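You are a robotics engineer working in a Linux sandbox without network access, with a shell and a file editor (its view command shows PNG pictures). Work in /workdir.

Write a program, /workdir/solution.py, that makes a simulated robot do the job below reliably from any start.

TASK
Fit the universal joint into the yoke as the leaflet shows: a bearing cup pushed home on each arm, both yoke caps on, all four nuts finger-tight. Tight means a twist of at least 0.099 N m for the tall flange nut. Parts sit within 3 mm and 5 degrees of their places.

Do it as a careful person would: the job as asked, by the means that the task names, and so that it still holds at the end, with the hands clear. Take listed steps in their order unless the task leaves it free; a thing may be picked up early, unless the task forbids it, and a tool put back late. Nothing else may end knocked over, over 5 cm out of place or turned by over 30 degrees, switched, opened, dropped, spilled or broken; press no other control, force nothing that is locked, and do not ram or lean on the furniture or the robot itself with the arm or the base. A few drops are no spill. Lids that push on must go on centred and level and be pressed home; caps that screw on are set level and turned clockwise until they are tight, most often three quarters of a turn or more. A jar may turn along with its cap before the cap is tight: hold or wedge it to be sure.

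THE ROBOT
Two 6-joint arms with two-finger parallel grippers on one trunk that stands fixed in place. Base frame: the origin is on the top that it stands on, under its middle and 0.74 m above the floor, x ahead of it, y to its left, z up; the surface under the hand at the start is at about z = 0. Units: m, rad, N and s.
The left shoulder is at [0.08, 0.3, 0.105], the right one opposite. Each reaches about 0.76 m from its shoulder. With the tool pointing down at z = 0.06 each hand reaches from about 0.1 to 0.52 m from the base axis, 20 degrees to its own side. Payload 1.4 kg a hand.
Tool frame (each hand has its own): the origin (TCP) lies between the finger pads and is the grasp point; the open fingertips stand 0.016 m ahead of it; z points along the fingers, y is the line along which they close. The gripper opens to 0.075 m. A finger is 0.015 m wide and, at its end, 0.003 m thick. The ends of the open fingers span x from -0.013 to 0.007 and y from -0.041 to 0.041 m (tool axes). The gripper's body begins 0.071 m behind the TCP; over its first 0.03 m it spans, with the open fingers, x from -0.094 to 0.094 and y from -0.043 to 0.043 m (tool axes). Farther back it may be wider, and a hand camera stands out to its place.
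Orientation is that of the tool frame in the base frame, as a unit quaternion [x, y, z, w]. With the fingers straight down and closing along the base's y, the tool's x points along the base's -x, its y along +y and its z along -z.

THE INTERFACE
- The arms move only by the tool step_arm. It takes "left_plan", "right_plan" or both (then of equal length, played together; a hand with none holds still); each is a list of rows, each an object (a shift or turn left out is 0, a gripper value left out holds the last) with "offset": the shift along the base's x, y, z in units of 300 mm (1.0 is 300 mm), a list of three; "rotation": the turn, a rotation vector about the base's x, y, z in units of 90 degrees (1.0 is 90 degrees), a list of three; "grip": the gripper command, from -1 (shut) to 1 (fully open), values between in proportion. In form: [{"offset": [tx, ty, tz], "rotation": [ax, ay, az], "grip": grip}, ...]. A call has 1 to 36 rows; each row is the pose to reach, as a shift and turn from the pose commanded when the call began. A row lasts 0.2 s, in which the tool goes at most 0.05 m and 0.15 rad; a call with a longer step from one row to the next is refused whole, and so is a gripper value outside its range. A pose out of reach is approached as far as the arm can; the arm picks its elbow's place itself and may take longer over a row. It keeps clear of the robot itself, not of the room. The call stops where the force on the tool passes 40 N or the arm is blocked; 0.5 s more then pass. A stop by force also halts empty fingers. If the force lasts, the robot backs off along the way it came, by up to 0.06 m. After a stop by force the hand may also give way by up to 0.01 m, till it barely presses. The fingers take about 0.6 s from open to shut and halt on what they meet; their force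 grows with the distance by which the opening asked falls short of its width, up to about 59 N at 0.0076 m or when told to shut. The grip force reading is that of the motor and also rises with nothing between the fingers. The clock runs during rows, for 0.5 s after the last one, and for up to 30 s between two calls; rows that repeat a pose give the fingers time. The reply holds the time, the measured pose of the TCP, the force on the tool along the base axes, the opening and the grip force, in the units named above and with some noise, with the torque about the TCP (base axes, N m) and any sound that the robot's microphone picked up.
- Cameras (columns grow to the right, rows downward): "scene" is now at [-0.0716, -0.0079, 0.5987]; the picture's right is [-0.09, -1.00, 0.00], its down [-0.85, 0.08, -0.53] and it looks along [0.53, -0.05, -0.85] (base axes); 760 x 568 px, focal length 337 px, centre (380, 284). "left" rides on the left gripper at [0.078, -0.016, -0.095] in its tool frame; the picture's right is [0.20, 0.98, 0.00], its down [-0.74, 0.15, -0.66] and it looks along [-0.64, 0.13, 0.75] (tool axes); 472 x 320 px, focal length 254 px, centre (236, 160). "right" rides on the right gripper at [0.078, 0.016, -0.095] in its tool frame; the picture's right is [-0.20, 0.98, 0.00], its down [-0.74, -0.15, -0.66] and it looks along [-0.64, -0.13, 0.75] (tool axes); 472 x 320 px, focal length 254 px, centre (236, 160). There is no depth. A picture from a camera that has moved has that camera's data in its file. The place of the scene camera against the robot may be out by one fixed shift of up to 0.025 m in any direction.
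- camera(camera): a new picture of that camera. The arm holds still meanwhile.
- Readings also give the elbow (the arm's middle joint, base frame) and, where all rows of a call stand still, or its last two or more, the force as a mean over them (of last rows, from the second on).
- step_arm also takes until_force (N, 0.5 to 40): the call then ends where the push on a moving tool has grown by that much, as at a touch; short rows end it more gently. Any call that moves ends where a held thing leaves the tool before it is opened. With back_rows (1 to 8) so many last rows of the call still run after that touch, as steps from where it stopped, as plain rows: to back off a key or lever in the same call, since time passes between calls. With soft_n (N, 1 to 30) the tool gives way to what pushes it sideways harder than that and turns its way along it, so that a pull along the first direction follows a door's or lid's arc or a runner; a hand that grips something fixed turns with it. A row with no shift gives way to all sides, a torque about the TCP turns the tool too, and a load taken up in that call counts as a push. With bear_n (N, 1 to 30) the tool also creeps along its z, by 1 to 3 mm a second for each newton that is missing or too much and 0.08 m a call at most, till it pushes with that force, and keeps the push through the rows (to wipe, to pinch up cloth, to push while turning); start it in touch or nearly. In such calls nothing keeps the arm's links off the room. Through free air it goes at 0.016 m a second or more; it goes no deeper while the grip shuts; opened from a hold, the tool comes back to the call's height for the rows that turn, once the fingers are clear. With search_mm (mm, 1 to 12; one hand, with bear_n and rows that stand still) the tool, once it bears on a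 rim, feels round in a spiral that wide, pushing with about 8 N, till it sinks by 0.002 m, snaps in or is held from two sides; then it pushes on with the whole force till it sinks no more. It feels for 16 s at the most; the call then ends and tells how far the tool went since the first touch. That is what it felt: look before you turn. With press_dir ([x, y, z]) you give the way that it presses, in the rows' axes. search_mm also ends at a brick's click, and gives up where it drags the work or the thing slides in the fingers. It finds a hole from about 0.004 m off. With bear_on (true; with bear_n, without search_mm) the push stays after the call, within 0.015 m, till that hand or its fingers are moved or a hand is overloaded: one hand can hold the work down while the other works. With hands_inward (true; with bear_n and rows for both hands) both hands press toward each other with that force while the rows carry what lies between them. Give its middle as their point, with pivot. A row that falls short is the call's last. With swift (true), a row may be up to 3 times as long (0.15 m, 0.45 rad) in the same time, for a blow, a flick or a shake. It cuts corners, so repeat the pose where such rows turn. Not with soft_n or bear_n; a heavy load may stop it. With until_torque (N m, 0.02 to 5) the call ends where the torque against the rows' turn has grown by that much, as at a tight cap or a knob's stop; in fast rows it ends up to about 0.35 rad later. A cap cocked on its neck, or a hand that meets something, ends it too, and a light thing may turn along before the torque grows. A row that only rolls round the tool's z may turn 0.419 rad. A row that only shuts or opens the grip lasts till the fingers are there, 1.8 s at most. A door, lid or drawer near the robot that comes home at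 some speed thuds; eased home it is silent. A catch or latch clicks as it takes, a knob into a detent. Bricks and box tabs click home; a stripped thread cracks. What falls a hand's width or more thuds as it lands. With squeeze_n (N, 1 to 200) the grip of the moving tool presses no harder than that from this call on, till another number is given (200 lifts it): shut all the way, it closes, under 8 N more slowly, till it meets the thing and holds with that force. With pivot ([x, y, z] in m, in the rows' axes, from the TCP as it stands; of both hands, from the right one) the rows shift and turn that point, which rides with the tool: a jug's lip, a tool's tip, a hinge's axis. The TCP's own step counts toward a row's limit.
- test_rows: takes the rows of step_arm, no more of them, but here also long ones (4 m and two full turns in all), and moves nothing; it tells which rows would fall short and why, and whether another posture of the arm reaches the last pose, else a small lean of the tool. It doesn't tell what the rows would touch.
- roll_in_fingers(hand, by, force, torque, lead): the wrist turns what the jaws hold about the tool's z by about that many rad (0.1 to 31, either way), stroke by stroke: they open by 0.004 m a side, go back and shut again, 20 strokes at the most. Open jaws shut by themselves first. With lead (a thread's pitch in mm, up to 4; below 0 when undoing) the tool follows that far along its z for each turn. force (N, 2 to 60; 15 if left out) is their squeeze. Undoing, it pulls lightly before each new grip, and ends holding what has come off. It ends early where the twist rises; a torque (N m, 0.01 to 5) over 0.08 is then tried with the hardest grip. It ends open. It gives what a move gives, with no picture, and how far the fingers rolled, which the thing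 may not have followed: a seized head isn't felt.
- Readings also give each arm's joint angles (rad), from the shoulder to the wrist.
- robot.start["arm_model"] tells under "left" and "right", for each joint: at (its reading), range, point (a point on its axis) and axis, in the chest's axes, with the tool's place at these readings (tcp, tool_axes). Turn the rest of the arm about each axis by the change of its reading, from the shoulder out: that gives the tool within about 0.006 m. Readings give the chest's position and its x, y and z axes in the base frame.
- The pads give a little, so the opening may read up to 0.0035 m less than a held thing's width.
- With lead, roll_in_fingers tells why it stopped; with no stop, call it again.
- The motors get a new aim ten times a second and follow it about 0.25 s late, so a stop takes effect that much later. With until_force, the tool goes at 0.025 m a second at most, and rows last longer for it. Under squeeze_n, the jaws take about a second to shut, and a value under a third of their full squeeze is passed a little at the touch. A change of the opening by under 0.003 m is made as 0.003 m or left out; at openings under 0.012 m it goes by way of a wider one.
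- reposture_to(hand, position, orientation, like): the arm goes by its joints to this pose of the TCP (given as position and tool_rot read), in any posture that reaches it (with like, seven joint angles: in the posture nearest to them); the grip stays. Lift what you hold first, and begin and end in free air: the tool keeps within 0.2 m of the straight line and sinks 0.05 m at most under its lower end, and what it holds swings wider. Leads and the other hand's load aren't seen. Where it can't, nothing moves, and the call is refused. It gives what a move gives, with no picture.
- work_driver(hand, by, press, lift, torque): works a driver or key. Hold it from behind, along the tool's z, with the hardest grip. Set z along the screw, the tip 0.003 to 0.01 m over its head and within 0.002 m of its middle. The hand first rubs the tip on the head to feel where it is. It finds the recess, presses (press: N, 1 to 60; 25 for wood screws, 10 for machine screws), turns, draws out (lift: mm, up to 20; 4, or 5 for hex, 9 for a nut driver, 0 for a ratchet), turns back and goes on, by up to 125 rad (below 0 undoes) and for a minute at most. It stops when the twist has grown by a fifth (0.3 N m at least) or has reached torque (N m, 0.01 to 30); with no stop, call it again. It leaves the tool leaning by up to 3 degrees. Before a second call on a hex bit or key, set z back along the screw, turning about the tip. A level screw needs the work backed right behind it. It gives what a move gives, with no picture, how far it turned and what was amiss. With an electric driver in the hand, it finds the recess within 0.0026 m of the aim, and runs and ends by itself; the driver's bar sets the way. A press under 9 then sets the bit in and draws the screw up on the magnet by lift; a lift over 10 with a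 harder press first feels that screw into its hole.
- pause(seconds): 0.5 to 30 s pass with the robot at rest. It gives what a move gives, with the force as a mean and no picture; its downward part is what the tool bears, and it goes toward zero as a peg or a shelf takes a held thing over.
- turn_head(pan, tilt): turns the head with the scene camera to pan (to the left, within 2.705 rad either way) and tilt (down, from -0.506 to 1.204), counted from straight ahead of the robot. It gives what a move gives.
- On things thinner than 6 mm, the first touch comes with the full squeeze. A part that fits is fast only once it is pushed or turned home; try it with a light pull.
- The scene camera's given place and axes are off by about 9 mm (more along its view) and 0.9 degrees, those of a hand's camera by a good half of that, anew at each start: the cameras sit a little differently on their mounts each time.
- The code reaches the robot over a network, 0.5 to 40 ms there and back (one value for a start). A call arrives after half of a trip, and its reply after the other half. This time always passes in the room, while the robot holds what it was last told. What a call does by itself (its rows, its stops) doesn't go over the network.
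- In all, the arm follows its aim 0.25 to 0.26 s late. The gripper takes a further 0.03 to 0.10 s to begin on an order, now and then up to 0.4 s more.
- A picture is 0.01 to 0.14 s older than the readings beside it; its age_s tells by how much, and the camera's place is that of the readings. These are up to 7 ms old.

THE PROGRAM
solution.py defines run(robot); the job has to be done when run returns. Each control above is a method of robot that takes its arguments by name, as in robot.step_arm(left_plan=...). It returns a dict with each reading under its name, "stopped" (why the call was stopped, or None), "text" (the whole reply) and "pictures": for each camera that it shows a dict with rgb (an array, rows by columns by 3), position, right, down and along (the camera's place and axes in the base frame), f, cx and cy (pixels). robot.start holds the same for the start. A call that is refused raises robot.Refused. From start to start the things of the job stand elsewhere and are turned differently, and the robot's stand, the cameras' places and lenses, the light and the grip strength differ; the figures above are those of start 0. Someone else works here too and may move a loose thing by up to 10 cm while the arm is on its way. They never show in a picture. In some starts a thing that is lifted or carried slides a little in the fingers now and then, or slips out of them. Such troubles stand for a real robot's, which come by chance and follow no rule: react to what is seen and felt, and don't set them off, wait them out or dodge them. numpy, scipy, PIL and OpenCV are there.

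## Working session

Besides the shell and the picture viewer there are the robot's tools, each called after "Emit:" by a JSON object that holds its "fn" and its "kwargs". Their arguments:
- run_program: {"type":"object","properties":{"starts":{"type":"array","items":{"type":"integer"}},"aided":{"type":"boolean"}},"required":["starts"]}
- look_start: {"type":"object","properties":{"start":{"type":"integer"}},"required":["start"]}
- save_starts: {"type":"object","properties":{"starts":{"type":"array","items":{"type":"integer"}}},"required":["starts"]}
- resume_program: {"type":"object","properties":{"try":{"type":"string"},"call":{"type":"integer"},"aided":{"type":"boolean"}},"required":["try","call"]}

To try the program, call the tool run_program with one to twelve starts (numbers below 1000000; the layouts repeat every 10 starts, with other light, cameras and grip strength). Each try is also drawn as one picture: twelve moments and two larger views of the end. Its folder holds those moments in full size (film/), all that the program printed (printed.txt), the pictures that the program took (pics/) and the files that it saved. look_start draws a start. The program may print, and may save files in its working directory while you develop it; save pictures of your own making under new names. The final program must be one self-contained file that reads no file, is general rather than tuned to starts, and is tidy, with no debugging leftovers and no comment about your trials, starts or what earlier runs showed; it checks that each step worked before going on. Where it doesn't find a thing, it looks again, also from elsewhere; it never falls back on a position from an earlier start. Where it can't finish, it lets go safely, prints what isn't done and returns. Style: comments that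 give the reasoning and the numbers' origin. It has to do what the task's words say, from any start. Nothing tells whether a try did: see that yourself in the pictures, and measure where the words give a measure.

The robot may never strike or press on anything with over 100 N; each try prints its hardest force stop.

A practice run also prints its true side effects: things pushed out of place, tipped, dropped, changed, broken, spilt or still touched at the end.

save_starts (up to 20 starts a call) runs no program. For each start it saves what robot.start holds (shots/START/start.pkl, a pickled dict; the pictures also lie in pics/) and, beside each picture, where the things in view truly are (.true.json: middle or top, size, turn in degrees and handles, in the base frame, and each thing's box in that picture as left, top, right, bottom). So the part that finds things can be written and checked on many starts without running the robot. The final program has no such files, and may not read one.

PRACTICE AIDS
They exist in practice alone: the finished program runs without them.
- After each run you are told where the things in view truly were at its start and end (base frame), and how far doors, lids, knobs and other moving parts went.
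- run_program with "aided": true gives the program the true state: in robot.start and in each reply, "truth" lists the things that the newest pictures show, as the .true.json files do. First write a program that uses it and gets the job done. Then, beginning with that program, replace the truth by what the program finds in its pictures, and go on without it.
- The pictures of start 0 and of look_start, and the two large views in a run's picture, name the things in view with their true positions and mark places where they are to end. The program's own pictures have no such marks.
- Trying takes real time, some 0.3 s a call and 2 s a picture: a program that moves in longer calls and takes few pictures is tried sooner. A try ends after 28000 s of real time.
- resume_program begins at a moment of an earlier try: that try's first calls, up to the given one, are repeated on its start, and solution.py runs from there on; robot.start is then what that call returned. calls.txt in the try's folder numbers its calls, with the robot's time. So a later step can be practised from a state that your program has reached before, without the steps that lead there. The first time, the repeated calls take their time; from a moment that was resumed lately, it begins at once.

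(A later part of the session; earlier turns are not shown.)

View /workdir/v/a.png

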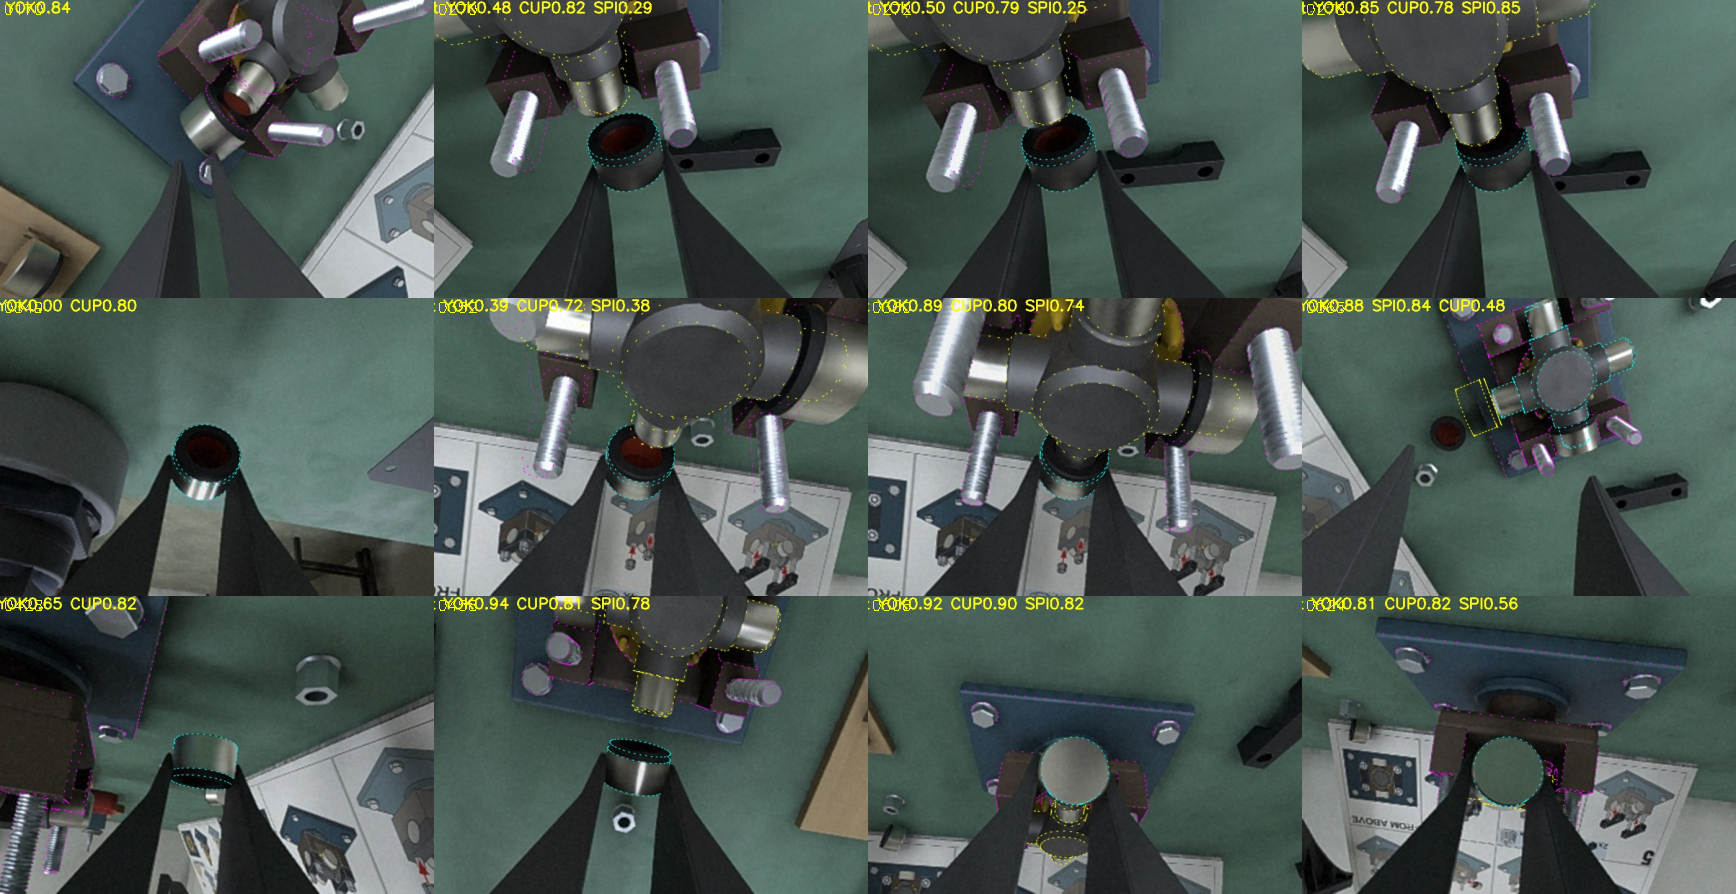

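```bash
cd /workdir && ls && wc -l src/*.py && cat src/geo.py src/parts.py
```

```text
__pycache__
old
pics
runs
shots
solution.py
src
start0
tools
v
   295 src/arm.py
   253 src/bench.py
   133 src/dbg.py
    28 src/draw.py
   185 src/geo.py
   385 src/job.py
   108 src/kinds.py
   182 src/parts.py
   261 src/plan.py
   185 src/scout.py
   225 src/vision.py
  2240 total
import copy
import itertools
import math

import cv2
import numpy as np
from scipy import ndimage
from scipy.optimize import least_squares
from scipy.sparse.csgraph import dijkstra
from scipy.spatial import ConvexHull
from scipy.spatial.transform import Rotation

MM = 0.001
DEG = math.pi / 180
EX, EY, EZ = np.eye(3)


# ---------------------------------------------------------------- poses (4 x 4)

def turn(vector):
    return Rotation.from_rotvec(np.array(vector, float)).as_matrix()


def turn_vector(matrix):
    return Rotation.from_matrix(matrix).as_rotvec()


def pose(place=(0, 0, 0), axes=None):
    T = np.eye(4)
    T[:3, 3] = place
    if axes is not None:
        T[:3, :3] = axes
    return T


def spin(vector):
    return pose(axes=turn(vector))


def lying_at(place, yaw):
    return pose(place, turn(yaw * EZ))


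def inverse(T):
    return pose(-T[:3, :3].T @ T[:3, 3], T[:3, :3].T)


def carry(T, points):
    return np.asarray(points, float) @ T[:3, :3].T + T[:3, 3]


def carry_each(poses, points):
    return np.asarray(points, float) @ poses[..., :3, :3].swapaxes(-1, -2) + poses[..., None, :3, 3]


def gap(A, B):
    """Shift and turn (six numbers, outer axes) that take pose A to pose B."""
    return np.r_[B[:3, 3] - A[:3, 3], turn_vector(B[:3, :3] @ A[:3, :3].T)]


def nudged(T, step):
    """The pose whose gap from T is step."""
    return pose(T[:3, 3] + step[:3], turn(step[3:]) @ T[:3, :3])


def size(vector):
    return float(np.linalg.norm(vector))


def unit(vectors):
    vectors = np.asarray(vectors, float)
    return vectors / (np.linalg.norm(vectors, axis=-1, keepdims=True) + 1e-12)


def wrap(angle, period=2 * math.pi):
    return (angle + period / 2) % period - period / 2


def heading(vector):
    return math.atan2(vector[1], vector[0])


def circle(centre, axis, radius, count, arc=(0, 360)):
    """Points round an axis. Round a level axis the arc from 0 to 180 degrees is the lower half."""
    u = unit(np.cross(axis, EZ if abs(unit(axis)[2]) < 0.9 else EY))
    angles = (arc[0] + (np.arange(count)[:, None] + 0.5) / count * (arc[1] - arc[0])) * DEG
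    return np.add(centre, radius * (np.cos(angles) * u + np.sin(angles) * np.cross(unit(axis), u)))


def grid(*axes):
    return np.array(list(itertools.product(*axes)), float)


def belief(shift_mm, turn_deg, axes=np.eye(3)):
    """How firmly a pose is known (inverse covariance), from its spreads along and about the axes."""
    spreads = np.r_[np.ones(3) * shift_mm * MM, np.ones(3) * turn_deg * DEG]
    both = np.kron(np.eye(2), axes)
    return both @ np.diag(spreads ** -2.0) @ both.T


# ---------------------------------------------------------------- shapes

class Shape:
    """A part as a camera sees it: edges to look for, convex pieces that hide things. Given in mm."""

    def __init__(self):
        self.points, self.tangents = np.zeros((0, 3)), np.zeros((0, 3))
        self.weights, self.radii = np.zeros(0), np.zeros(0)
        self.pieces = []        # the corners and the face planes of each
        self.planes, self.first_plane, self.corners = np.zeros((0, 4)), [], np.zeros((0, 3))
        self.reach = 0.0
        self.spots, self.spot_colours = np.zeros((0, 3)), []

    def _edge(self, points, tangents, weight, radius=0.0):
        count = len(points)
        self.points = np.vstack([self.points, np.asarray(points) * MM])
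        self.tangents = np.vstack([self.tangents, np.broadcast_to(unit(tangents), (count, 3))])
        self.weights = np.r_[self.weights, np.full(count, weight)]
        self.radii = np.r_[self.radii, np.full(count, radius * MM)]

    def line(self, a, b, count, weight=1.0, radius=0.0):
        a, b = np.array(a, float), np.array(b, float)
        self._edge(a + np.outer((np.arange(count) + 0.7) / (count + 0.4), b - a), b - a, weight, radius)

    def ring(self, centre, axis, radius, count, weight=1.0, arc=(0, 360)):
        points = circle(centre, axis, radius, count, arc)
        self._edge(points, np.cross(axis, points - centre), weight)

    def flanks(self, a, b, radius, count, weight=1.0):
        """The two outlines of a cylinder; they move round it with the eye."""
        for side in (1, -1):
            self.line(a, b, count, weight, side * radius)

    def paint(self, colour, spots):
        """Points of the surface that have a telling colour."""
        self.spots = np.vstack([self.spots, np.array(spots, float) * MM])
        self.spot_colours += [colour] * len(spots)

    def solid(self, corners):
        corners = np.array(corners, float) * MM
        planes = np.unique(ConvexHull(corners).equations.round(7), axis=0)
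        self.pieces.append((corners, planes))
        self.first_plane.append(len(self.planes))
        self.planes, self.corners = np.vstack([self.planes, planes]), np.vstack([self.corners, corners])
        self.reach = np.linalg.norm(self.corners, axis=1).max()

    def block(self, xs, ys, zs):
        self.solid(grid(xs, ys, zs))

    def rod(self, a, b, radius, end_radius=None, sides=12):
        axis = np.subtract(b, a)
        self.solid(np.vstack([circle(a, axis, radius, sides), circle(b, axis, end_radius or radius, sides)]))

    def outline(self, eye):
        """Edge points as seen from the eye (in the part's frame)."""
        to_eye = eye - self.points
        to_eye -= self.tangents * (to_eye * self.tangents).sum(1, keepdims=True)
        sine = np.clip(np.abs(self.radii) / (np.linalg.norm(to_eye, axis=1) + 1e-9), 0, 1)[:, None]
        to_eye, radii = unit(to_eye), self.radii[:, None]
        return self.points + radii * np.sqrt(1 - sine ** 2) * np.cross(self.tangents, to_eye) + np.abs(radii) * sine * to_eye

    def hides(self, eye, points, margin):
        """Which points are behind or in a piece, grown by the margin, as seen from the eye."""
        if not len(points):
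            return np.zeros(0, bool)
        depth = (points @ self.planes[:, :3].T + self.planes[:, 3] - margin).astype(np.float32)
        slope = ((eye - points) @ self.planes[:, :3].T).astype(np.float32)
        with np.errstate(divide="ignore", invalid="ignore"):
            crossing = -depth / slope
        enter = np.maximum.reduceat(np.where(slope < 0, crossing, 0), self.first_plane, axis=1)
        leave = np.minimum.reduceat(np.where(slope >= 0, crossing, 1), self.first_plane, axis=1)
        return (np.maximum(enter, 0) < np.minimum(leave, 1)).any(1)

    def distance(self, points):
        """A lower bound of each point's distance from the part, below 0 inside it."""
        points = np.ascontiguousarray(points.T, np.float32)
        nearest = np.full(points.shape[1], np.inf, np.float32)
        for corners, planes in self.pieces:
            low, high = (limit.astype(np.float32)[:, None] for limit in (corners.min(0), corners.max(0)))
            distance = np.sqrt((np.maximum(np.maximum(low - points, points - high), 0) ** 2).sum(0))
            close = np.flatnonzero(distance <= np.maximum(nearest, 0))       # only there do the faces matter
            faces = (planes[:, :3].astype(np.float32) @ points[:, close] + planes[:, 3:].astype(np.float32)).max(0)
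            distance[close] = np.where(distance[close] > 0, np.maximum(distance[close], faces), faces)
            nearest = np.minimum(nearest, distance)
        return nearest


# The measures below (mm) are those of the kit and of the gripper, taken from close pictures.
# The yoke's frame: origin on the bench under its middle, x from saddle to saddle, z up.
AXIS_HEIGHT = 66        # top of the saddles, and the height of the seated spider's arms
STUD_X, STUD_Y, STUD_TOP = 33, 23, 97
PLATE_TOP, BOARD_TOP = 10, 8
ARM_END = 38.5          # half the spider's span
CUP_HALF, CUP_RADIUS = 8.2, 13.5
CAP_HEIGHT, NUT_HEIGHT = 19, 13


def yoke_shape():
    s, top = Shape(), AXIS_HEIGHT
    s.block((-70, 70), (-52, 52), (0, PLATE_TOP))
    s.rod((0, 0, PLATE_TOP), (0, 0, 32), 24)
    s.block((-40.5, 40.5), (-32.5, 32.5), (32, 42))
    s.rod((0, 0, top - 15.7), (0, 0, top - 12.5), 22.6, sides=24)
    s.ring((0, 0, top - 12.5), EZ, 22.6, 48)
    s.ring((0, 0, top - 15.7), EZ, 22.6, 48)
    s.paint("yellow", np.vstack([circle((0, 0, top - 12.5), EZ, r, 12) for r in (8, 18)]))
    s.paint("blue", np.vstack([grid((-64, -48, 48, 64), (-20, 0, 20), [PLATE_TOP]),
                               grid((-36, -12, 12, 36), (-45, 45), [PLATE_TOP])]))
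    for a in (1, -1):
        s.line((-69.7, a * 51.8, 8.6), (69.7, a * 51.8, 8.6), 24)
        s.line((a * 69.7, -51.8, 8.6), (a * 69.7, 51.8, 8.6), 18)
        s.line((-40, a * 32.7, 34), (40, a * 32.7, 34), 14, 0.4)
        s.line((a * 40.7, -32, 34), (a * 40.7, 32, 34), 12, 0.4)
        s.block((a * 25, a * 41), (-32.8, 32.8), (42, top - 14))
        for x in (25, 41):
            s.ring((a * x, 0, top), EX, 14, 14, arc=(10, 170))
        for b in (1, -1):
            foot, head = (a * STUD_X, b * STUD_Y, top), (a * STUD_X, b * STUD_Y, STUD_TOP - 1)
            s.rod(foot, head, 4)
            s.flanks(foot, head, 4, 10)
            s.ring(foot, EZ, 4, 10)
            s.ring(head + EZ, EZ, 3, 10)
            s.paint("bright", np.linspace(foot, head, 5)[1:])
            pin = np.array([a * 14.55, b * 14.55, top - 12.5])
            s.rod(pin, pin + 9 * EZ, 2.6, sides=8)
            s.flanks(pin, pin + 5 * EZ, 2.6, 2, 0.5)
            s.rod((a * 56, b * 38, PLATE_TOP), (a * 56, b * 38, 15), 7.5, sides=8)
            s.ring((a * 56, b * 38, 11), EZ, 8.3, 14, 0.5)
            s.paint("bright", [(a * 56, b * 38, 15)])
            s.block((a * 25, a * 41), (b * 14, b * 32.8), (42, top))
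            s.solid([(a * x, b * y, top - z) for x in (25, 41) for y, z in ((3, 14), (14, 14), (14, 4))])
            s.paint("brown", grid((a * 27, a * 39), (b * 16.5, b * 30), [top]))
            for x in (25, 41):
                s.line((a * x, b * 14, top), (a * x, b * 32.8, top), 6)
                s.line((a * x, b * 32.8, 42), (a * x, b * 32.8, top), 7)
            for y in (14, 32.8):
                s.line((a * 25, b * y, top), (a * 41, b * y, top), 5)
    return s


def spider_shape():
    s = Shape()
    s.rod(-9.5 * EZ, 9.5 * EZ, 17, sides=16)
    for face in (EZ, -EZ):
        s.rod(9.5 * face, 12 * face, 17, 14.5, sides=16)
        s.ring(12 * face, EZ, 14.5, 28, 0.5)
        s.ring(9.5 * face, EZ, 17, 28)
        s.paint("dull", np.vstack([circle(12 * face, EZ, r, 8) for r in (5, 11)]))
    for arm in (EX, -EX, EY, -EY):
        s.rod(12 * arm, 24 * arm, 10)
        s.rod(24 * arm, (ARM_END - 1.6) * arm, 8)
        s.flanks(16 * arm, 24 * arm, 10, 3)
        s.flanks(24 * arm, (ARM_END - 1.6) * arm, 8, 5)
        s.ring(24 * arm, arm, 10, 16, 0.5)
        s.ring(24 * arm, arm, 8, 16)
        s.ring((ARM_END - 1.6) * arm, arm, 8, 14, 0.5)
        s.ring(ARM_END * arm, arm, 6.6, 14)
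        s.paint("dull", circle(21 * arm, arm, 10, 8))
        s.paint("bright", np.vstack([circle(x * arm, arm, 8, 10) for x in (27, 33)]))
    return s


def cup_shape():
    """The mouth, with its black seal, faces +x."""
    s, end, seal = Shape(), CUP_HALF * EX, (CUP_HALF - 2.6) * EX
    s.rod(-end, seal, CUP_RADIUS, sides=20)
    s.rod(seal, end, 13, sides=20)
    s.flanks(-end, seal, CUP_RADIUS, 7)
    s.ring(-end, EX, CUP_RADIUS, 36)
    s.ring(seal, EX, CUP_RADIUS, 36)
    s.ring(end, EX, 13, 36)
    s.paint("dark", np.vstack([circle((seal + end) / 2, EX, 13, 24), circle(end, EX, 11, 12)]))
    s.paint("bright", np.vstack([circle(x * EX, EX, CUP_RADIUS, 16) for x in (-5, 2)]))
    return s


def cap_shape():
    """The origin lies in the middle of the block; the arch opens to -z."""
    s, h = Shape(), CAP_HEIGHT / 2
    s.block((-33, 33), (-8, 8), (14 - h, h))
    s.paint("dark", np.vstack([grid(np.linspace(-30, 30, 11), (-5, 5), [h]), grid((-29, -18, 18, 29), (-5, 5), [-h]),
                               grid((-29, -18, 18, 29), (-8, 8), (-5, 5))]))
    for a in (1, -1):
        s.block((a * 14, a * 33), (-8, 8), (-h, h))
        s.solid([(a * x, y, z - h) for y in (-8, 8) for x, z in ((3, 14), (14, 14), (14, 4))])
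        s.line((-33, a * 7.9, h), (33, a * 7.9, h), 24)
        s.ring((0, a * 7.9, -h), EY, 14, 16, arc=(190, 350))
        for z in (-h, h):
            s.line((a * 33, -8, z), (a * 33, 8, z), 6)
            s.ring((a * STUD_Y, 0, z), EZ, 4.35, 16)
        for b in (1, -1):
            s.line((a * 33, b * 7.9, -h), (a * 33, b * 7.9, h), 6)
            s.line((a * 14, b * 7.9, -h), (a * 33, b * 7.9, -h), 6)
    return s


def nut_shape():
    """The origin lies at half height; the flange is at -z and two flats face along y."""
    s, h = Shape(), NUT_HEIGHT / 2
    corners = [7.45 * np.array([math.cos(k * 60 * DEG), math.sin(k * 60 * DEG), 0]) for k in range(7)]
    s.rod(-h * EZ, (1 - h) * EZ, 8.2)
    s.solid([corner + z * EZ for corner in corners for z in (1 - h, h)])
    s.ring(h * EZ, EZ, 4, 20)
    s.ring(-h * EZ, EZ, 4, 20)
    s.ring((0.7 - h) * EZ, EZ, 8.2, 28)
    for a, b in zip(corners, corners[1:]):
        s.line(a + h * EZ, b + h * EZ, 4)
        s.line(a + (2 - h) * EZ, a + h * EZ, 4, 0.5)
        s.paint("grey", [(a + b) / 2 + z * EZ for z in (-1, 3)])
    for z in (-h, h):
        s.paint("grey", circle(z * EZ, EZ, 5.4, 12))
        s.paint("dull", circle(z * EZ, EZ, 1.8, 8))
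    return s


# A finger's sections from the tip back: z, front x, back x, inner face's y, outer face's y.
FINGER_SECTIONS = ((14.8, 5.9, -4.8, 0.1, 2.8), (4.8, 6.1, -14.3, 0.1, 4.6), (-5.2, 6, -23, 0.4, 6.3),
                   (-18.2, 6.5, -34.7, 1.2, 9.4), (-33.2, 6.5, -48.4, 2.2, 16), (-49.2, 6.4, -62.6, 3.1, 22.6))


def finger_shape(side):
    """One finger in the tool's frame, as it stands when the gripper is shut."""
    s = Shape()
    sections = [np.array([(front, side * inner, z), (front, side * outer, z), (back, side * inner, z),
                          (back, side * (0.4 * inner + 0.6 * outer), z)])
                for z, front, back, inner, outer in FINGER_SECTIONS]
    s.line(sections[0][0], sections[0][1], 2, 2)
    s.line(sections[0][0], sections[0][2], 4)
    for a, b in zip(sections, sections[1:]):
        s.solid(np.vstack([a, b]))
        s.line(a[1], b[1], 7)
        s.line(a[2], b[2], 7)
        s.paint("dull", [(a + b).mean(0) / 2 * [0, 1, 1] + 6.6 * EX])
    s.block((-94, 7), (side * 3, side * 25), (-72, -49))
    return s


def finger_skin():
    """Points on the finger at +y, close enough together that no stud fits between them.

    It is taken as a plain wedge, a little fuller than it looks.
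    """
    points = []
    for z in (16, 12, 7, 1, -5, -11, -17, -24, -32, -40, -48):
        back, outer = np.interp(z, (-48, 12.5, 16), (-62, -7, -7)), np.interp(z, (-48, 16), (22, 2.6))
        points += list(np.linspace((7, outer, z), (back, outer, z), 2 + int((7 - back) / 7)))
        points += [(7, 0, z), (back, 0, z)]
    return np.array(points) * MM


def cradle_shape():
    """The rails that a cup lies between on the parts board, in the cup's frame."""
    s = Shape()
    s.block((-13, 13), (-14, 14), (-22, -6.5))
    return s


def leaflet_shape():
    """The leaflet on its stand, as a wedge. It faces -y; the origin is under its middle."""
    s = Shape()
    s.solid([(x, y, z) for x in (-210, 210) for y, z in ((-96, 0), (40, 265), (60, 265), (96, 0))])
    return s


CRADLE, LEAFLET, FINGER_SKIN = cradle_shape(), leaflet_shape(), finger_skin()
YOKE, SPIDER, CUP, CAP, NUT = yoke_shape(), spider_shape(), cup_shape(), cap_shape(), nut_shape()
FINGERS = {side: finger_shape(side) for side in (1, -1)}
```

```bash
cd /workdir && cat src/vision.py src/kinds.py
```

```text
# ---------------------------------------------------------------- pictures

# Tints as (log red/blue, log green/the other two), counted from the bench's green: that takes
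# out each camera's colour cast, and being ratios they do not change in a shadow.
TINTS = {"green": (0, 0), "wood": (0.52, -0.13), "yellow": (1.53, 0.32), "blue": (-0.45, -0.13),
         "brown": (0.45, -0.23), "grey": (0.12, -0.18)}
BALL = unit(np.delete(grid(*[(-1, 0, 1)] * 3), 13, axis=0))     # 26 points of a unit ball


class Match:
    """A shape's pose in a picture, the share of its edges that were found, and how firm the pose is."""

    def __init__(self, place, share, count, firmness):
        self.place, self.share, self.count, self.firmness = place, share, count, firmness


class Picture:
    def __init__(self, shot, bench_tint=None):
        self.smooth = cv2.GaussianBlur(shot["rgb"].astype(np.float32), (0, 0), 0.6)
        self.f, self.centre = shot["f"], np.array([shot["cx"], shot["cy"]]) - 0.5
        self.extent = np.array(self.smooth.shape[1::-1])
        u, _, v = np.linalg.svd(np.array([shot["right"], shot["down"], shot["along"]]).T)
        self.told = pose(shot["position"], u @ v)
        self.camera = self.told
        self.in_front = []      # (shape, pose in the camera's frame) of the camera's own fingers
        logs = np.log(self.smooth + 4)
        tint = np.dstack([logs[..., 0] - logs[..., 2], logs[..., 1] - (logs[..., 0] + logs[..., 2]) / 2])
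        self.light = self.smooth.mean(2)
        bench = (tint[..., 1] > 0.13) & (np.abs(tint[..., 0] + 0.05) < 0.3) & (self.light > 40)
        if bench.mean() > 0.1:
            bench_tint = (np.median(tint[bench], axis=0), float(np.median(self.light[bench])))
        self.bench_tint = bench_tint or (np.array([-0.05, 0.19]), 90.0)
        self.tint = (tint - self.bench_tint[0]).astype(np.float32)
        self.light /= self.bench_tint[1]
        self._maps = {}

    def seen_from(self, camera):
        """The same picture, with nothing known to be in front, as if taken from another pose."""
        other = copy.copy(self)
        other.camera, other.in_front = camera, []
        return other

    def project(self, points):
        q = carry(inverse(self.camera), points)
        return q[..., :2] / np.maximum(q[..., 2:], 0.005) * self.f + self.centre

    def rays(self, pixels):
        flat = (np.asarray(pixels, float) - self.centre) / self.f
        return np.concatenate([flat, np.ones_like(flat[..., :1])], -1) @ self.camera[:3, :3].T

    def on_level(self, pixels, height):
        """Where the rays through these pixels meet a level plane."""
        rays = self.rays(pixels)
        return self.camera[:3, 3] + rays * (height - self.camera[2, 3]) / np.minimum(rays[..., 2:], -0.02)

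    def inside(self, pixels, border=3):
        return ((pixels > border) & (pixels < self.extent - 1 - border)).all(-1)

    def visible(self, points, others=()):
        """Which points are in the picture and behind neither the fingers nor the other things."""
        seen = self.inside(self.project(points)) & (carry(inverse(self.camera), points)[:, 2] > 0.02)
        for shape, place in self.fingers() + list(others):
            back, index = inverse(place), np.flatnonzero(seen)
            seen[index] = ~shape.hides(carry(back, self.camera[:3, 3]), carry(back, points[index]), 0.6 * MM)
        return seen

    def cover(self, solids=(), berth=0.0, balls=()):
        """Which pixels are covered by these (shape, pose), grown by the berth, or by these (centre, radius)."""
        mask, back = np.zeros(self.light.shape, np.uint8), inverse(self.camera)
        hulls = [carry(place, corners)[:, None] + berth * BALL for shape, place in solids for corners, _ in shape.pieces]
        for hull in hulls + [centre + radius * BALL for centre, radius in balls]:
            hull = hull.reshape(-1, 3)
            if carry(back, hull)[:, 2].max() > 0.02:
                cv2.fillConvexPoly(mask, cv2.convexHull(self.project(hull).round().astype(np.int32)), 1)
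        return mask > 0

    def fingers(self):
        return [(shape, self.camera @ T) for shape, T in self.in_front]

    def trace(self, shape, place, others=()):
        """The visible edge points of a shape: weights, places, pixels and normals in the picture."""
        eye = carry(inverse(place), self.camera[:3, 3])
        local = shape.outline(eye)
        index = np.flatnonzero(~shape.hides(eye, local, -0.3 * MM))
        index = index[self.visible(carry(place, local[index]), others)]
        points = carry(place, local[index])
        pixels = self.project(points)
        along = self.project(points + 1e-4 * shape.tangents[index] @ place[:3, :3].T) - pixels
        return shape.weights[index], points, pixels, unit(along[:, ::-1] * [1, -1])

    def nearest_edges(self, pixels, normals, reach):
        """For each point: how far along its normal a colour step lies (pixels), and how clear it is."""
        steps = np.arange(-reach - 1, reach + 1.01, 0.5)
        line = pixels[:, None] + steps[:, None] * normals[:, None]
        side = normals[:, None, ::-1] * [1, -1]
        colours = sum(cv2.remap(self.smooth, (line + k * side).astype(np.float32), None, cv2.INTER_CUBIC,
                                borderMode=cv2.BORDER_REPLICATE) for k in (-1, 0, 1)) / 3
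        slope = np.linalg.norm(colours[:, 2:] - colours[:, :-2], axis=2)
        middle, steps = slope[:, 1:-1], steps[2:-2]
        clear = middle / (middle + 6 + 0.08 * colours[:, 2:-2].mean(2))
        peak = (middle > slope[:, :-2]) & (middle >= slope[:, 2:])
        merit = peak * clear * np.exp(-0.5 * (steps / (0.6 * reach)) ** 2)
        rows, k = np.arange(len(pixels)), merit.argmax(1)
        a, b, c = slope[rows, k], slope[rows, k + 1], slope[rows, k + 2]
        found = merit[rows, k] > 0
        return found * (steps[k] + 0.25 * (a - c) / np.minimum(a - 2 * b + c, -1e-6)), found * clear[rows, k]

    def fit(self, pieces, start, expected, firmness, others=(), reaches=(4, 3, 2, 2)):
        """Move a rigid group of (shape, pose in the group) till its edges lie on the picture's.

        Beside the edges, the expected pose pulls with the given firmness.
        """
        place, seen, share, count = start, np.zeros((6, 6)), 0.0, 0
        for reach in reaches:
            placed = [(shape, place @ T) for shape, T in pieces]
            traces = [self.trace(*one, placed[:k] + placed[k + 1:] + list(others)) for k, one in enumerate(placed)]
            weights, points, pixels, normals = (np.concatenate(column) for column in zip(*traces))
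            if len(points) < 12:
                return Match(start, 0.0, 0, np.zeros((6, 6)))
            offsets, clear = self.nearest_edges(pixels, normals, reach)
            q = carry(inverse(self.camera), points)
            push = (np.c_[normals, -(normals * q[:, :2]).sum(1) / q[:, 2]] * self.f / q[:, 2:]) @ self.camera[:3, :3].T
            slopes = np.c_[push, np.cross(points - place[:3, 3], push)]
            step, pull = np.zeros(6), firmness @ gap(place, expected)
            for _ in range(5):
                left = offsets - slopes @ step
                trust = weights * clear ** 2 / (1 + (left / (0.2 * reach)) ** 2) / (0.25 * reach) ** 2
                seen = slopes.T @ (slopes * trust[:, None])
                step = np.linalg.solve(seen + firmness, slopes.T @ (trust * offsets) + pull)
            place, count = nudged(place, step), len(points)
            share = float(np.average((np.abs(left) < 0.8) & (clear > 0.2), weights=weights))
        return Match(place, share, count, seen)

    def like(self, name, slack=1.0):
        """From 1 to 0: how near each pixel's tint is to a named one."""
        a, b = TINTS[name]
        spread = slack * (0.09 + 0.25 * abs(a)), slack * (0.055 + 0.2 * abs(b))
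        return np.exp(-0.5 * (((self.tint[..., 0] - a) / spread[0]) ** 2 + ((self.tint[..., 1] - b) / spread[1]) ** 2))

    def map(self, name):
        """From 1 to below 0: how well each pixel suits a colour, or an edge in one of 8 directions."""
        if name not in self._maps:
            if name in range(8):
                gx, gy = (cv2.Sobel(self.smooth, cv2.CV_32F, *d) / 8 for d in ((1, 0), (0, 1)))
                xx, xy, yy = (gx * gx).sum(2), (gx * gy).sum(2), (gy * gy).sum(2)
                slope, angle = np.sqrt(xx + yy), 0.5 * np.arctan2(2 * xy, xx - yy)
                clear = slope / (slope + 6 + 0.08 * self.smooth.mean(2))
                for k in range(8):      # 0.27 is the mean of the eighth power of a cosine
                    aligned = clear * (np.cos(angle - k * math.pi / 8) ** 8 - 0.27)
                    self._maps[k] = cv2.GaussianBlur(aligned.astype(np.float32), (0, 0), 0.8)
                return self._maps[name]
            if name == "ground":
                value = np.max([self.like(n) for n in ("green", "wood", "blue")], 0) * np.clip(self.light / 0.3, 0, 1)
            elif name == "dark":
                value = np.clip((0.65 - self.light) / 0.25, 0, 1) * self.like("grey", 2.2)
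            elif name == "dull":
                value = np.clip((1.15 - self.light) / 0.4, 0, 1) * self.like("grey", 1.3)
            elif name == "bright":
                value = np.clip((self.light - 0.7) / 0.5, 0, 1) * self.like("grey", 1.6) * (1 - self.like("green"))
            else:
                value = self.like(name)
            self._maps[name] = (value - 0.5).astype(np.float32)
        return self._maps[name]

    def template(self, pieces, place, others=(), alone=False):
        """What the picture should show of a group: (map, pixel, weight), the weights adding up to 1 or 2.

        Alone: bench, board or plate should show all round it.
        """
        placed = [(shape, place @ T) for shape, T in pieces]
        edges, colours, rim = [], [], []
        for k, (shape, T) in enumerate(placed):
            rest = placed[:k] + placed[k + 1:] + list(others)
            weights, points, pixels, normals = self.trace(shape, T, rest)
            directions = np.round(np.arctan2(normals[:, 1], normals[:, 0]) / (math.pi / 8)).astype(int) % 8
            edges += zip(directions.tolist(), pixels, weights)
            eye = carry(inverse(T), self.camera[:3, 3])
            spots = carry(T, shape.spots)
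            seen = ~shape.hides(eye, shape.spots + 0.3 * MM * unit(eye - shape.spots), -0.2 * MM) & self.visible(spots, rest)
            colours += [(name, pixel, 1.0) for name, pixel, ok in zip(shape.spot_colours, self.project(spots), seen) if ok]
            if alone and len(points):
                beside = np.vstack([pixels[::3] + way * 3 * normals[::3] for way in (1, -1)])
                far = self.camera[:3, 3] + unit(self.rays(beside)) * (size(eye) + 0.05)
                free = ~shape.hides(eye, carry(inverse(T), far), 2 * size(eye) / self.f) & self.visible(far, rest)
                rim += [("ground", pixel, 1.0) for pixel in beside[free]]
        if len(edges) < 12:
            return []
        return [(name, pixel, share * weight / sum(entry[2] for entry in group))
                for group, share in ((edges, 1.0), (colours, 0.35), (rim, 0.2)) for name, pixel, weight in group]

    def slide(self, template, radius):
        """The best score of a template within so many pixels of where it is, and the shift to there."""
        span = 2 * radius + 1
        scores, padded = np.zeros((span, span), np.float32), {}
        for name, pixel, weight in template:
            if name not in padded:
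                padded[name] = np.pad(self.map(name), radius)
            x, y = int(pixel[0] + 0.5), int(pixel[1] + 0.5)
            scores += np.float32(weight) * padded[name][y:y + span, x:x + span]
        y, x = np.unravel_index(scores.argmax(), scores.shape)
        return float(scores[y, x]), np.array([x - radius, y - radius])

    def search(self, pieces, places, radius, others=(), alone=False, level=True):
        """Slide a group about each of the places; (score, pose), best first.

        Level: it keeps its height, else its distance from the camera.
        """
        results = []
        for place in places:
            template = self.template(pieces, place, others, alone)
            if template:
                score, shift = self.slide(template, radius)
                middle = np.mean([pixel for _, pixel, _ in template], axis=0)
                if level:
                    moved = np.diff(self.on_level([middle, middle + shift], place[2, 3]), axis=0)[0]
                else:
                    moved = np.diff(self.rays([middle, middle + shift]), axis=0)[0] * carry(inverse(self.camera), place[:3, 3])[2]
                results.append((score, pose(moved) @ place))
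        return sorted(results, key=lambda result: -result[0])


def single(shape):
    return [(shape, np.eye(4))]


# ---------------------------------------------------------------- how the parts lie and are held

def hanging(yaw, pitch=0.0):
    """Axes of a tool that points down, its camera looking toward yaw; pitch leans the fingers that way."""
    return turn(yaw * EZ) @ turn(-pitch * EY) @ np.diag([-1.0, 1, -1])


def finger_points(width):
    one = FINGER_SKIN + width / 2 * EY
    return np.vstack([one, one * [1, -1, 1]])


class Grasps:
    """Poses of the tool in a part's frame, the part's width between the pads, and what speaks against each."""

    def __init__(self, entries):
        self.poses, self.widths, self.costs = (np.array(column, float) for column in zip(*entries))

    def tilted(self, angle):
        """The same with the part turned about the line between the pads."""
        return Grasps(zip([spin(angle * T[:3, 1]) @ T for T in self.poses], self.widths, self.costs))


def pinches(yaw, contacts, pitches=range(0, 360, 10), spots=((0, 12), (3.5, 12.6), (-3.5, 12.6))):
    """Tool poses that put a spot of the pads, 3 to 4 mm inside their edge, on a point of the part."""
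    return [pose(np.array(contact) * MM - axes @ (x, 0, z) * MM, axes) for contact in contacts for x, z in spots
            for axes in (hanging(yaw * DEG, pitch * DEG) for pitch in pitches)]


def cup_grasps():
    """The pads touch a cup along a line; under 5 mm of it the cup would tip in them."""
    line = np.outer(np.linspace(-CUP_HALF, CUP_HALF - 2.6, 70), EX) * MM       # a point each 0.2 mm
    for T in pinches(0, [(x, 0, 0) for x in (-6.3, -2, 3)]):
        x, _, z = carry(inverse(T), line).T / MM
        covered = 0.2 * np.sum((np.abs(x) < 7) & (z < 15.8))
        if covered > 5:
            yield T, 2 * CUP_RADIUS * MM, 6 / covered - 0.4


def cap_grasps():
    """Across the bridge or a leg; or end to end, which leaves the fingers only 4 mm a side to spare."""
    for T in pinches(0, [(0, 0, 6.3), (19, 0, 3), (-19, 0, 3)]):
        yield T, 16 * MM, 0.0
    for T in pinches(90, [(0, 0, 0)]):
        yield T, 66 * MM, 0.8


def nut_grasps():
    """By two flats, or less well by two corners; 1.5 mm above the middle the tips stay off the flange."""
    for yaw, width, cost in ((0, 13, 0.0), (90, 15, 1.0)):
        for T in pinches(yaw, [(0, 0, 1.5)]):
            yield T, width * MM, cost + 0.3 * (1 + T[2, 2])


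def spider_grasps():
    """Only a leaning pad's corner gets down to the hub between two arms. Held by an arm, it may droop."""
    for T in pinches(0, [(30, 0, 0)], spots=[(0, 11)]):
        yield T, 16 * MM, 2.0
    for pitch in (35, 40, 45):
        for T in pinches(45, [(-0.7, -0.7, 3)], [pitch], [(7, 15.8)]):
            yield T, 34 * MM, abs(pitch - 40) / 20


def pushes():
    """Poses of the shut fingers with their tips, and nothing else, against the plane x = 0 from behind."""
    skin = finger_points(0)
    for lean, azimuth, twist in grid((0, 20, 40, 55, 65, 80), range(0, 360, 30), range(0, 360, 30)) * DEG:
        axes = turn(azimuth * EX) @ hanging(0, math.pi / 2 - lean) @ turn(twist * EZ)
        points = skin @ axes.T
        foremost = points[:, 0] > points[:, 0].max() - 0.5 * MM
        if skin[foremost, 2].min() > 15 * MM:
            yield pose(-points[foremost].mean(0), axes), 0.0, 0.0


class Kind:
    """A kind of part. Each rest is (turn vector in degrees, height in mm, degrees of yaw after which it repeats).

    Put down leaning by one of the tilts, half of what would topple it, it still falls on the face meant.
    """

    def __init__(self, name, shape, area, symmetries, rests, tilts, grasps):
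        self.name, self.shape, self.area = name, shape, area * MM * MM     # what it covers of the bench
        self.tilts = [0.0] + [sign * tilt * DEG for tilt in tilts for sign in (1, -1)]
        self.symmetries, self.grasps = np.array(symmetries), Grasps(grasps)
        self.rests = [(pose(height * MM * EZ, turn(np.array(vector) * DEG)), period * DEG) for vector, height, period in rests]

    def at_rest(self, place):
        """The rest on the bare bench that is nearest to a pose."""
        options = [(rest, place @ symmetry) for rest, _ in self.rests for symmetry in self.symmetries]
        rest, place = max(options, key=lambda option: option[0][2, :3] @ option[1][2, :3])
        return lying_at(place[:3, 3] * [1, 1, 0], turn_vector(place[:3, :3] @ rest[:3, :3].T)[2]) @ rest


def turns_about(axis, count):
    return [spin(2 * math.pi * k / count * axis) for k in range(count)]


SPIDERS = Kind("spider", SPIDER, 2800, [a @ b for a in turns_about(EZ, 4) for b in turns_about(EX, 2)],
               [((0, 0, 0), 12, 90)], [], spider_grasps())
CUPS = Kind("cup", CUP, 700, turns_about(EX, 24),
            [((0, 0, 0), CUP_RADIUS, 360), ((0, -90, 0), CUP_HALF, 15), ((0, 90, 0), CUP_HALF, 15)], [17], cup_grasps())
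CAPS = Kind("cap", CAP, 1700, turns_about(EZ, 2),
            [((0, 0, 0), CAP_HEIGHT / 2, 180), ((180, 0, 0), CAP_HEIGHT / 2, 180), ((90, 0, 0), 8, 360)], [20], cap_grasps())
NUTS = Kind("nut", NUT, 280, turns_about(EZ, 6),
            [((0, 0, 0), NUT_HEIGHT / 2, 60), ((180, 0, 0), NUT_HEIGHT / 2, 60), ((90, 0, 0), 7, 360)], [15, 28], nut_grasps())
KINDS, PUSHES = (SPIDERS, CAPS, CUPS, NUTS), Grasps(pushes())
```

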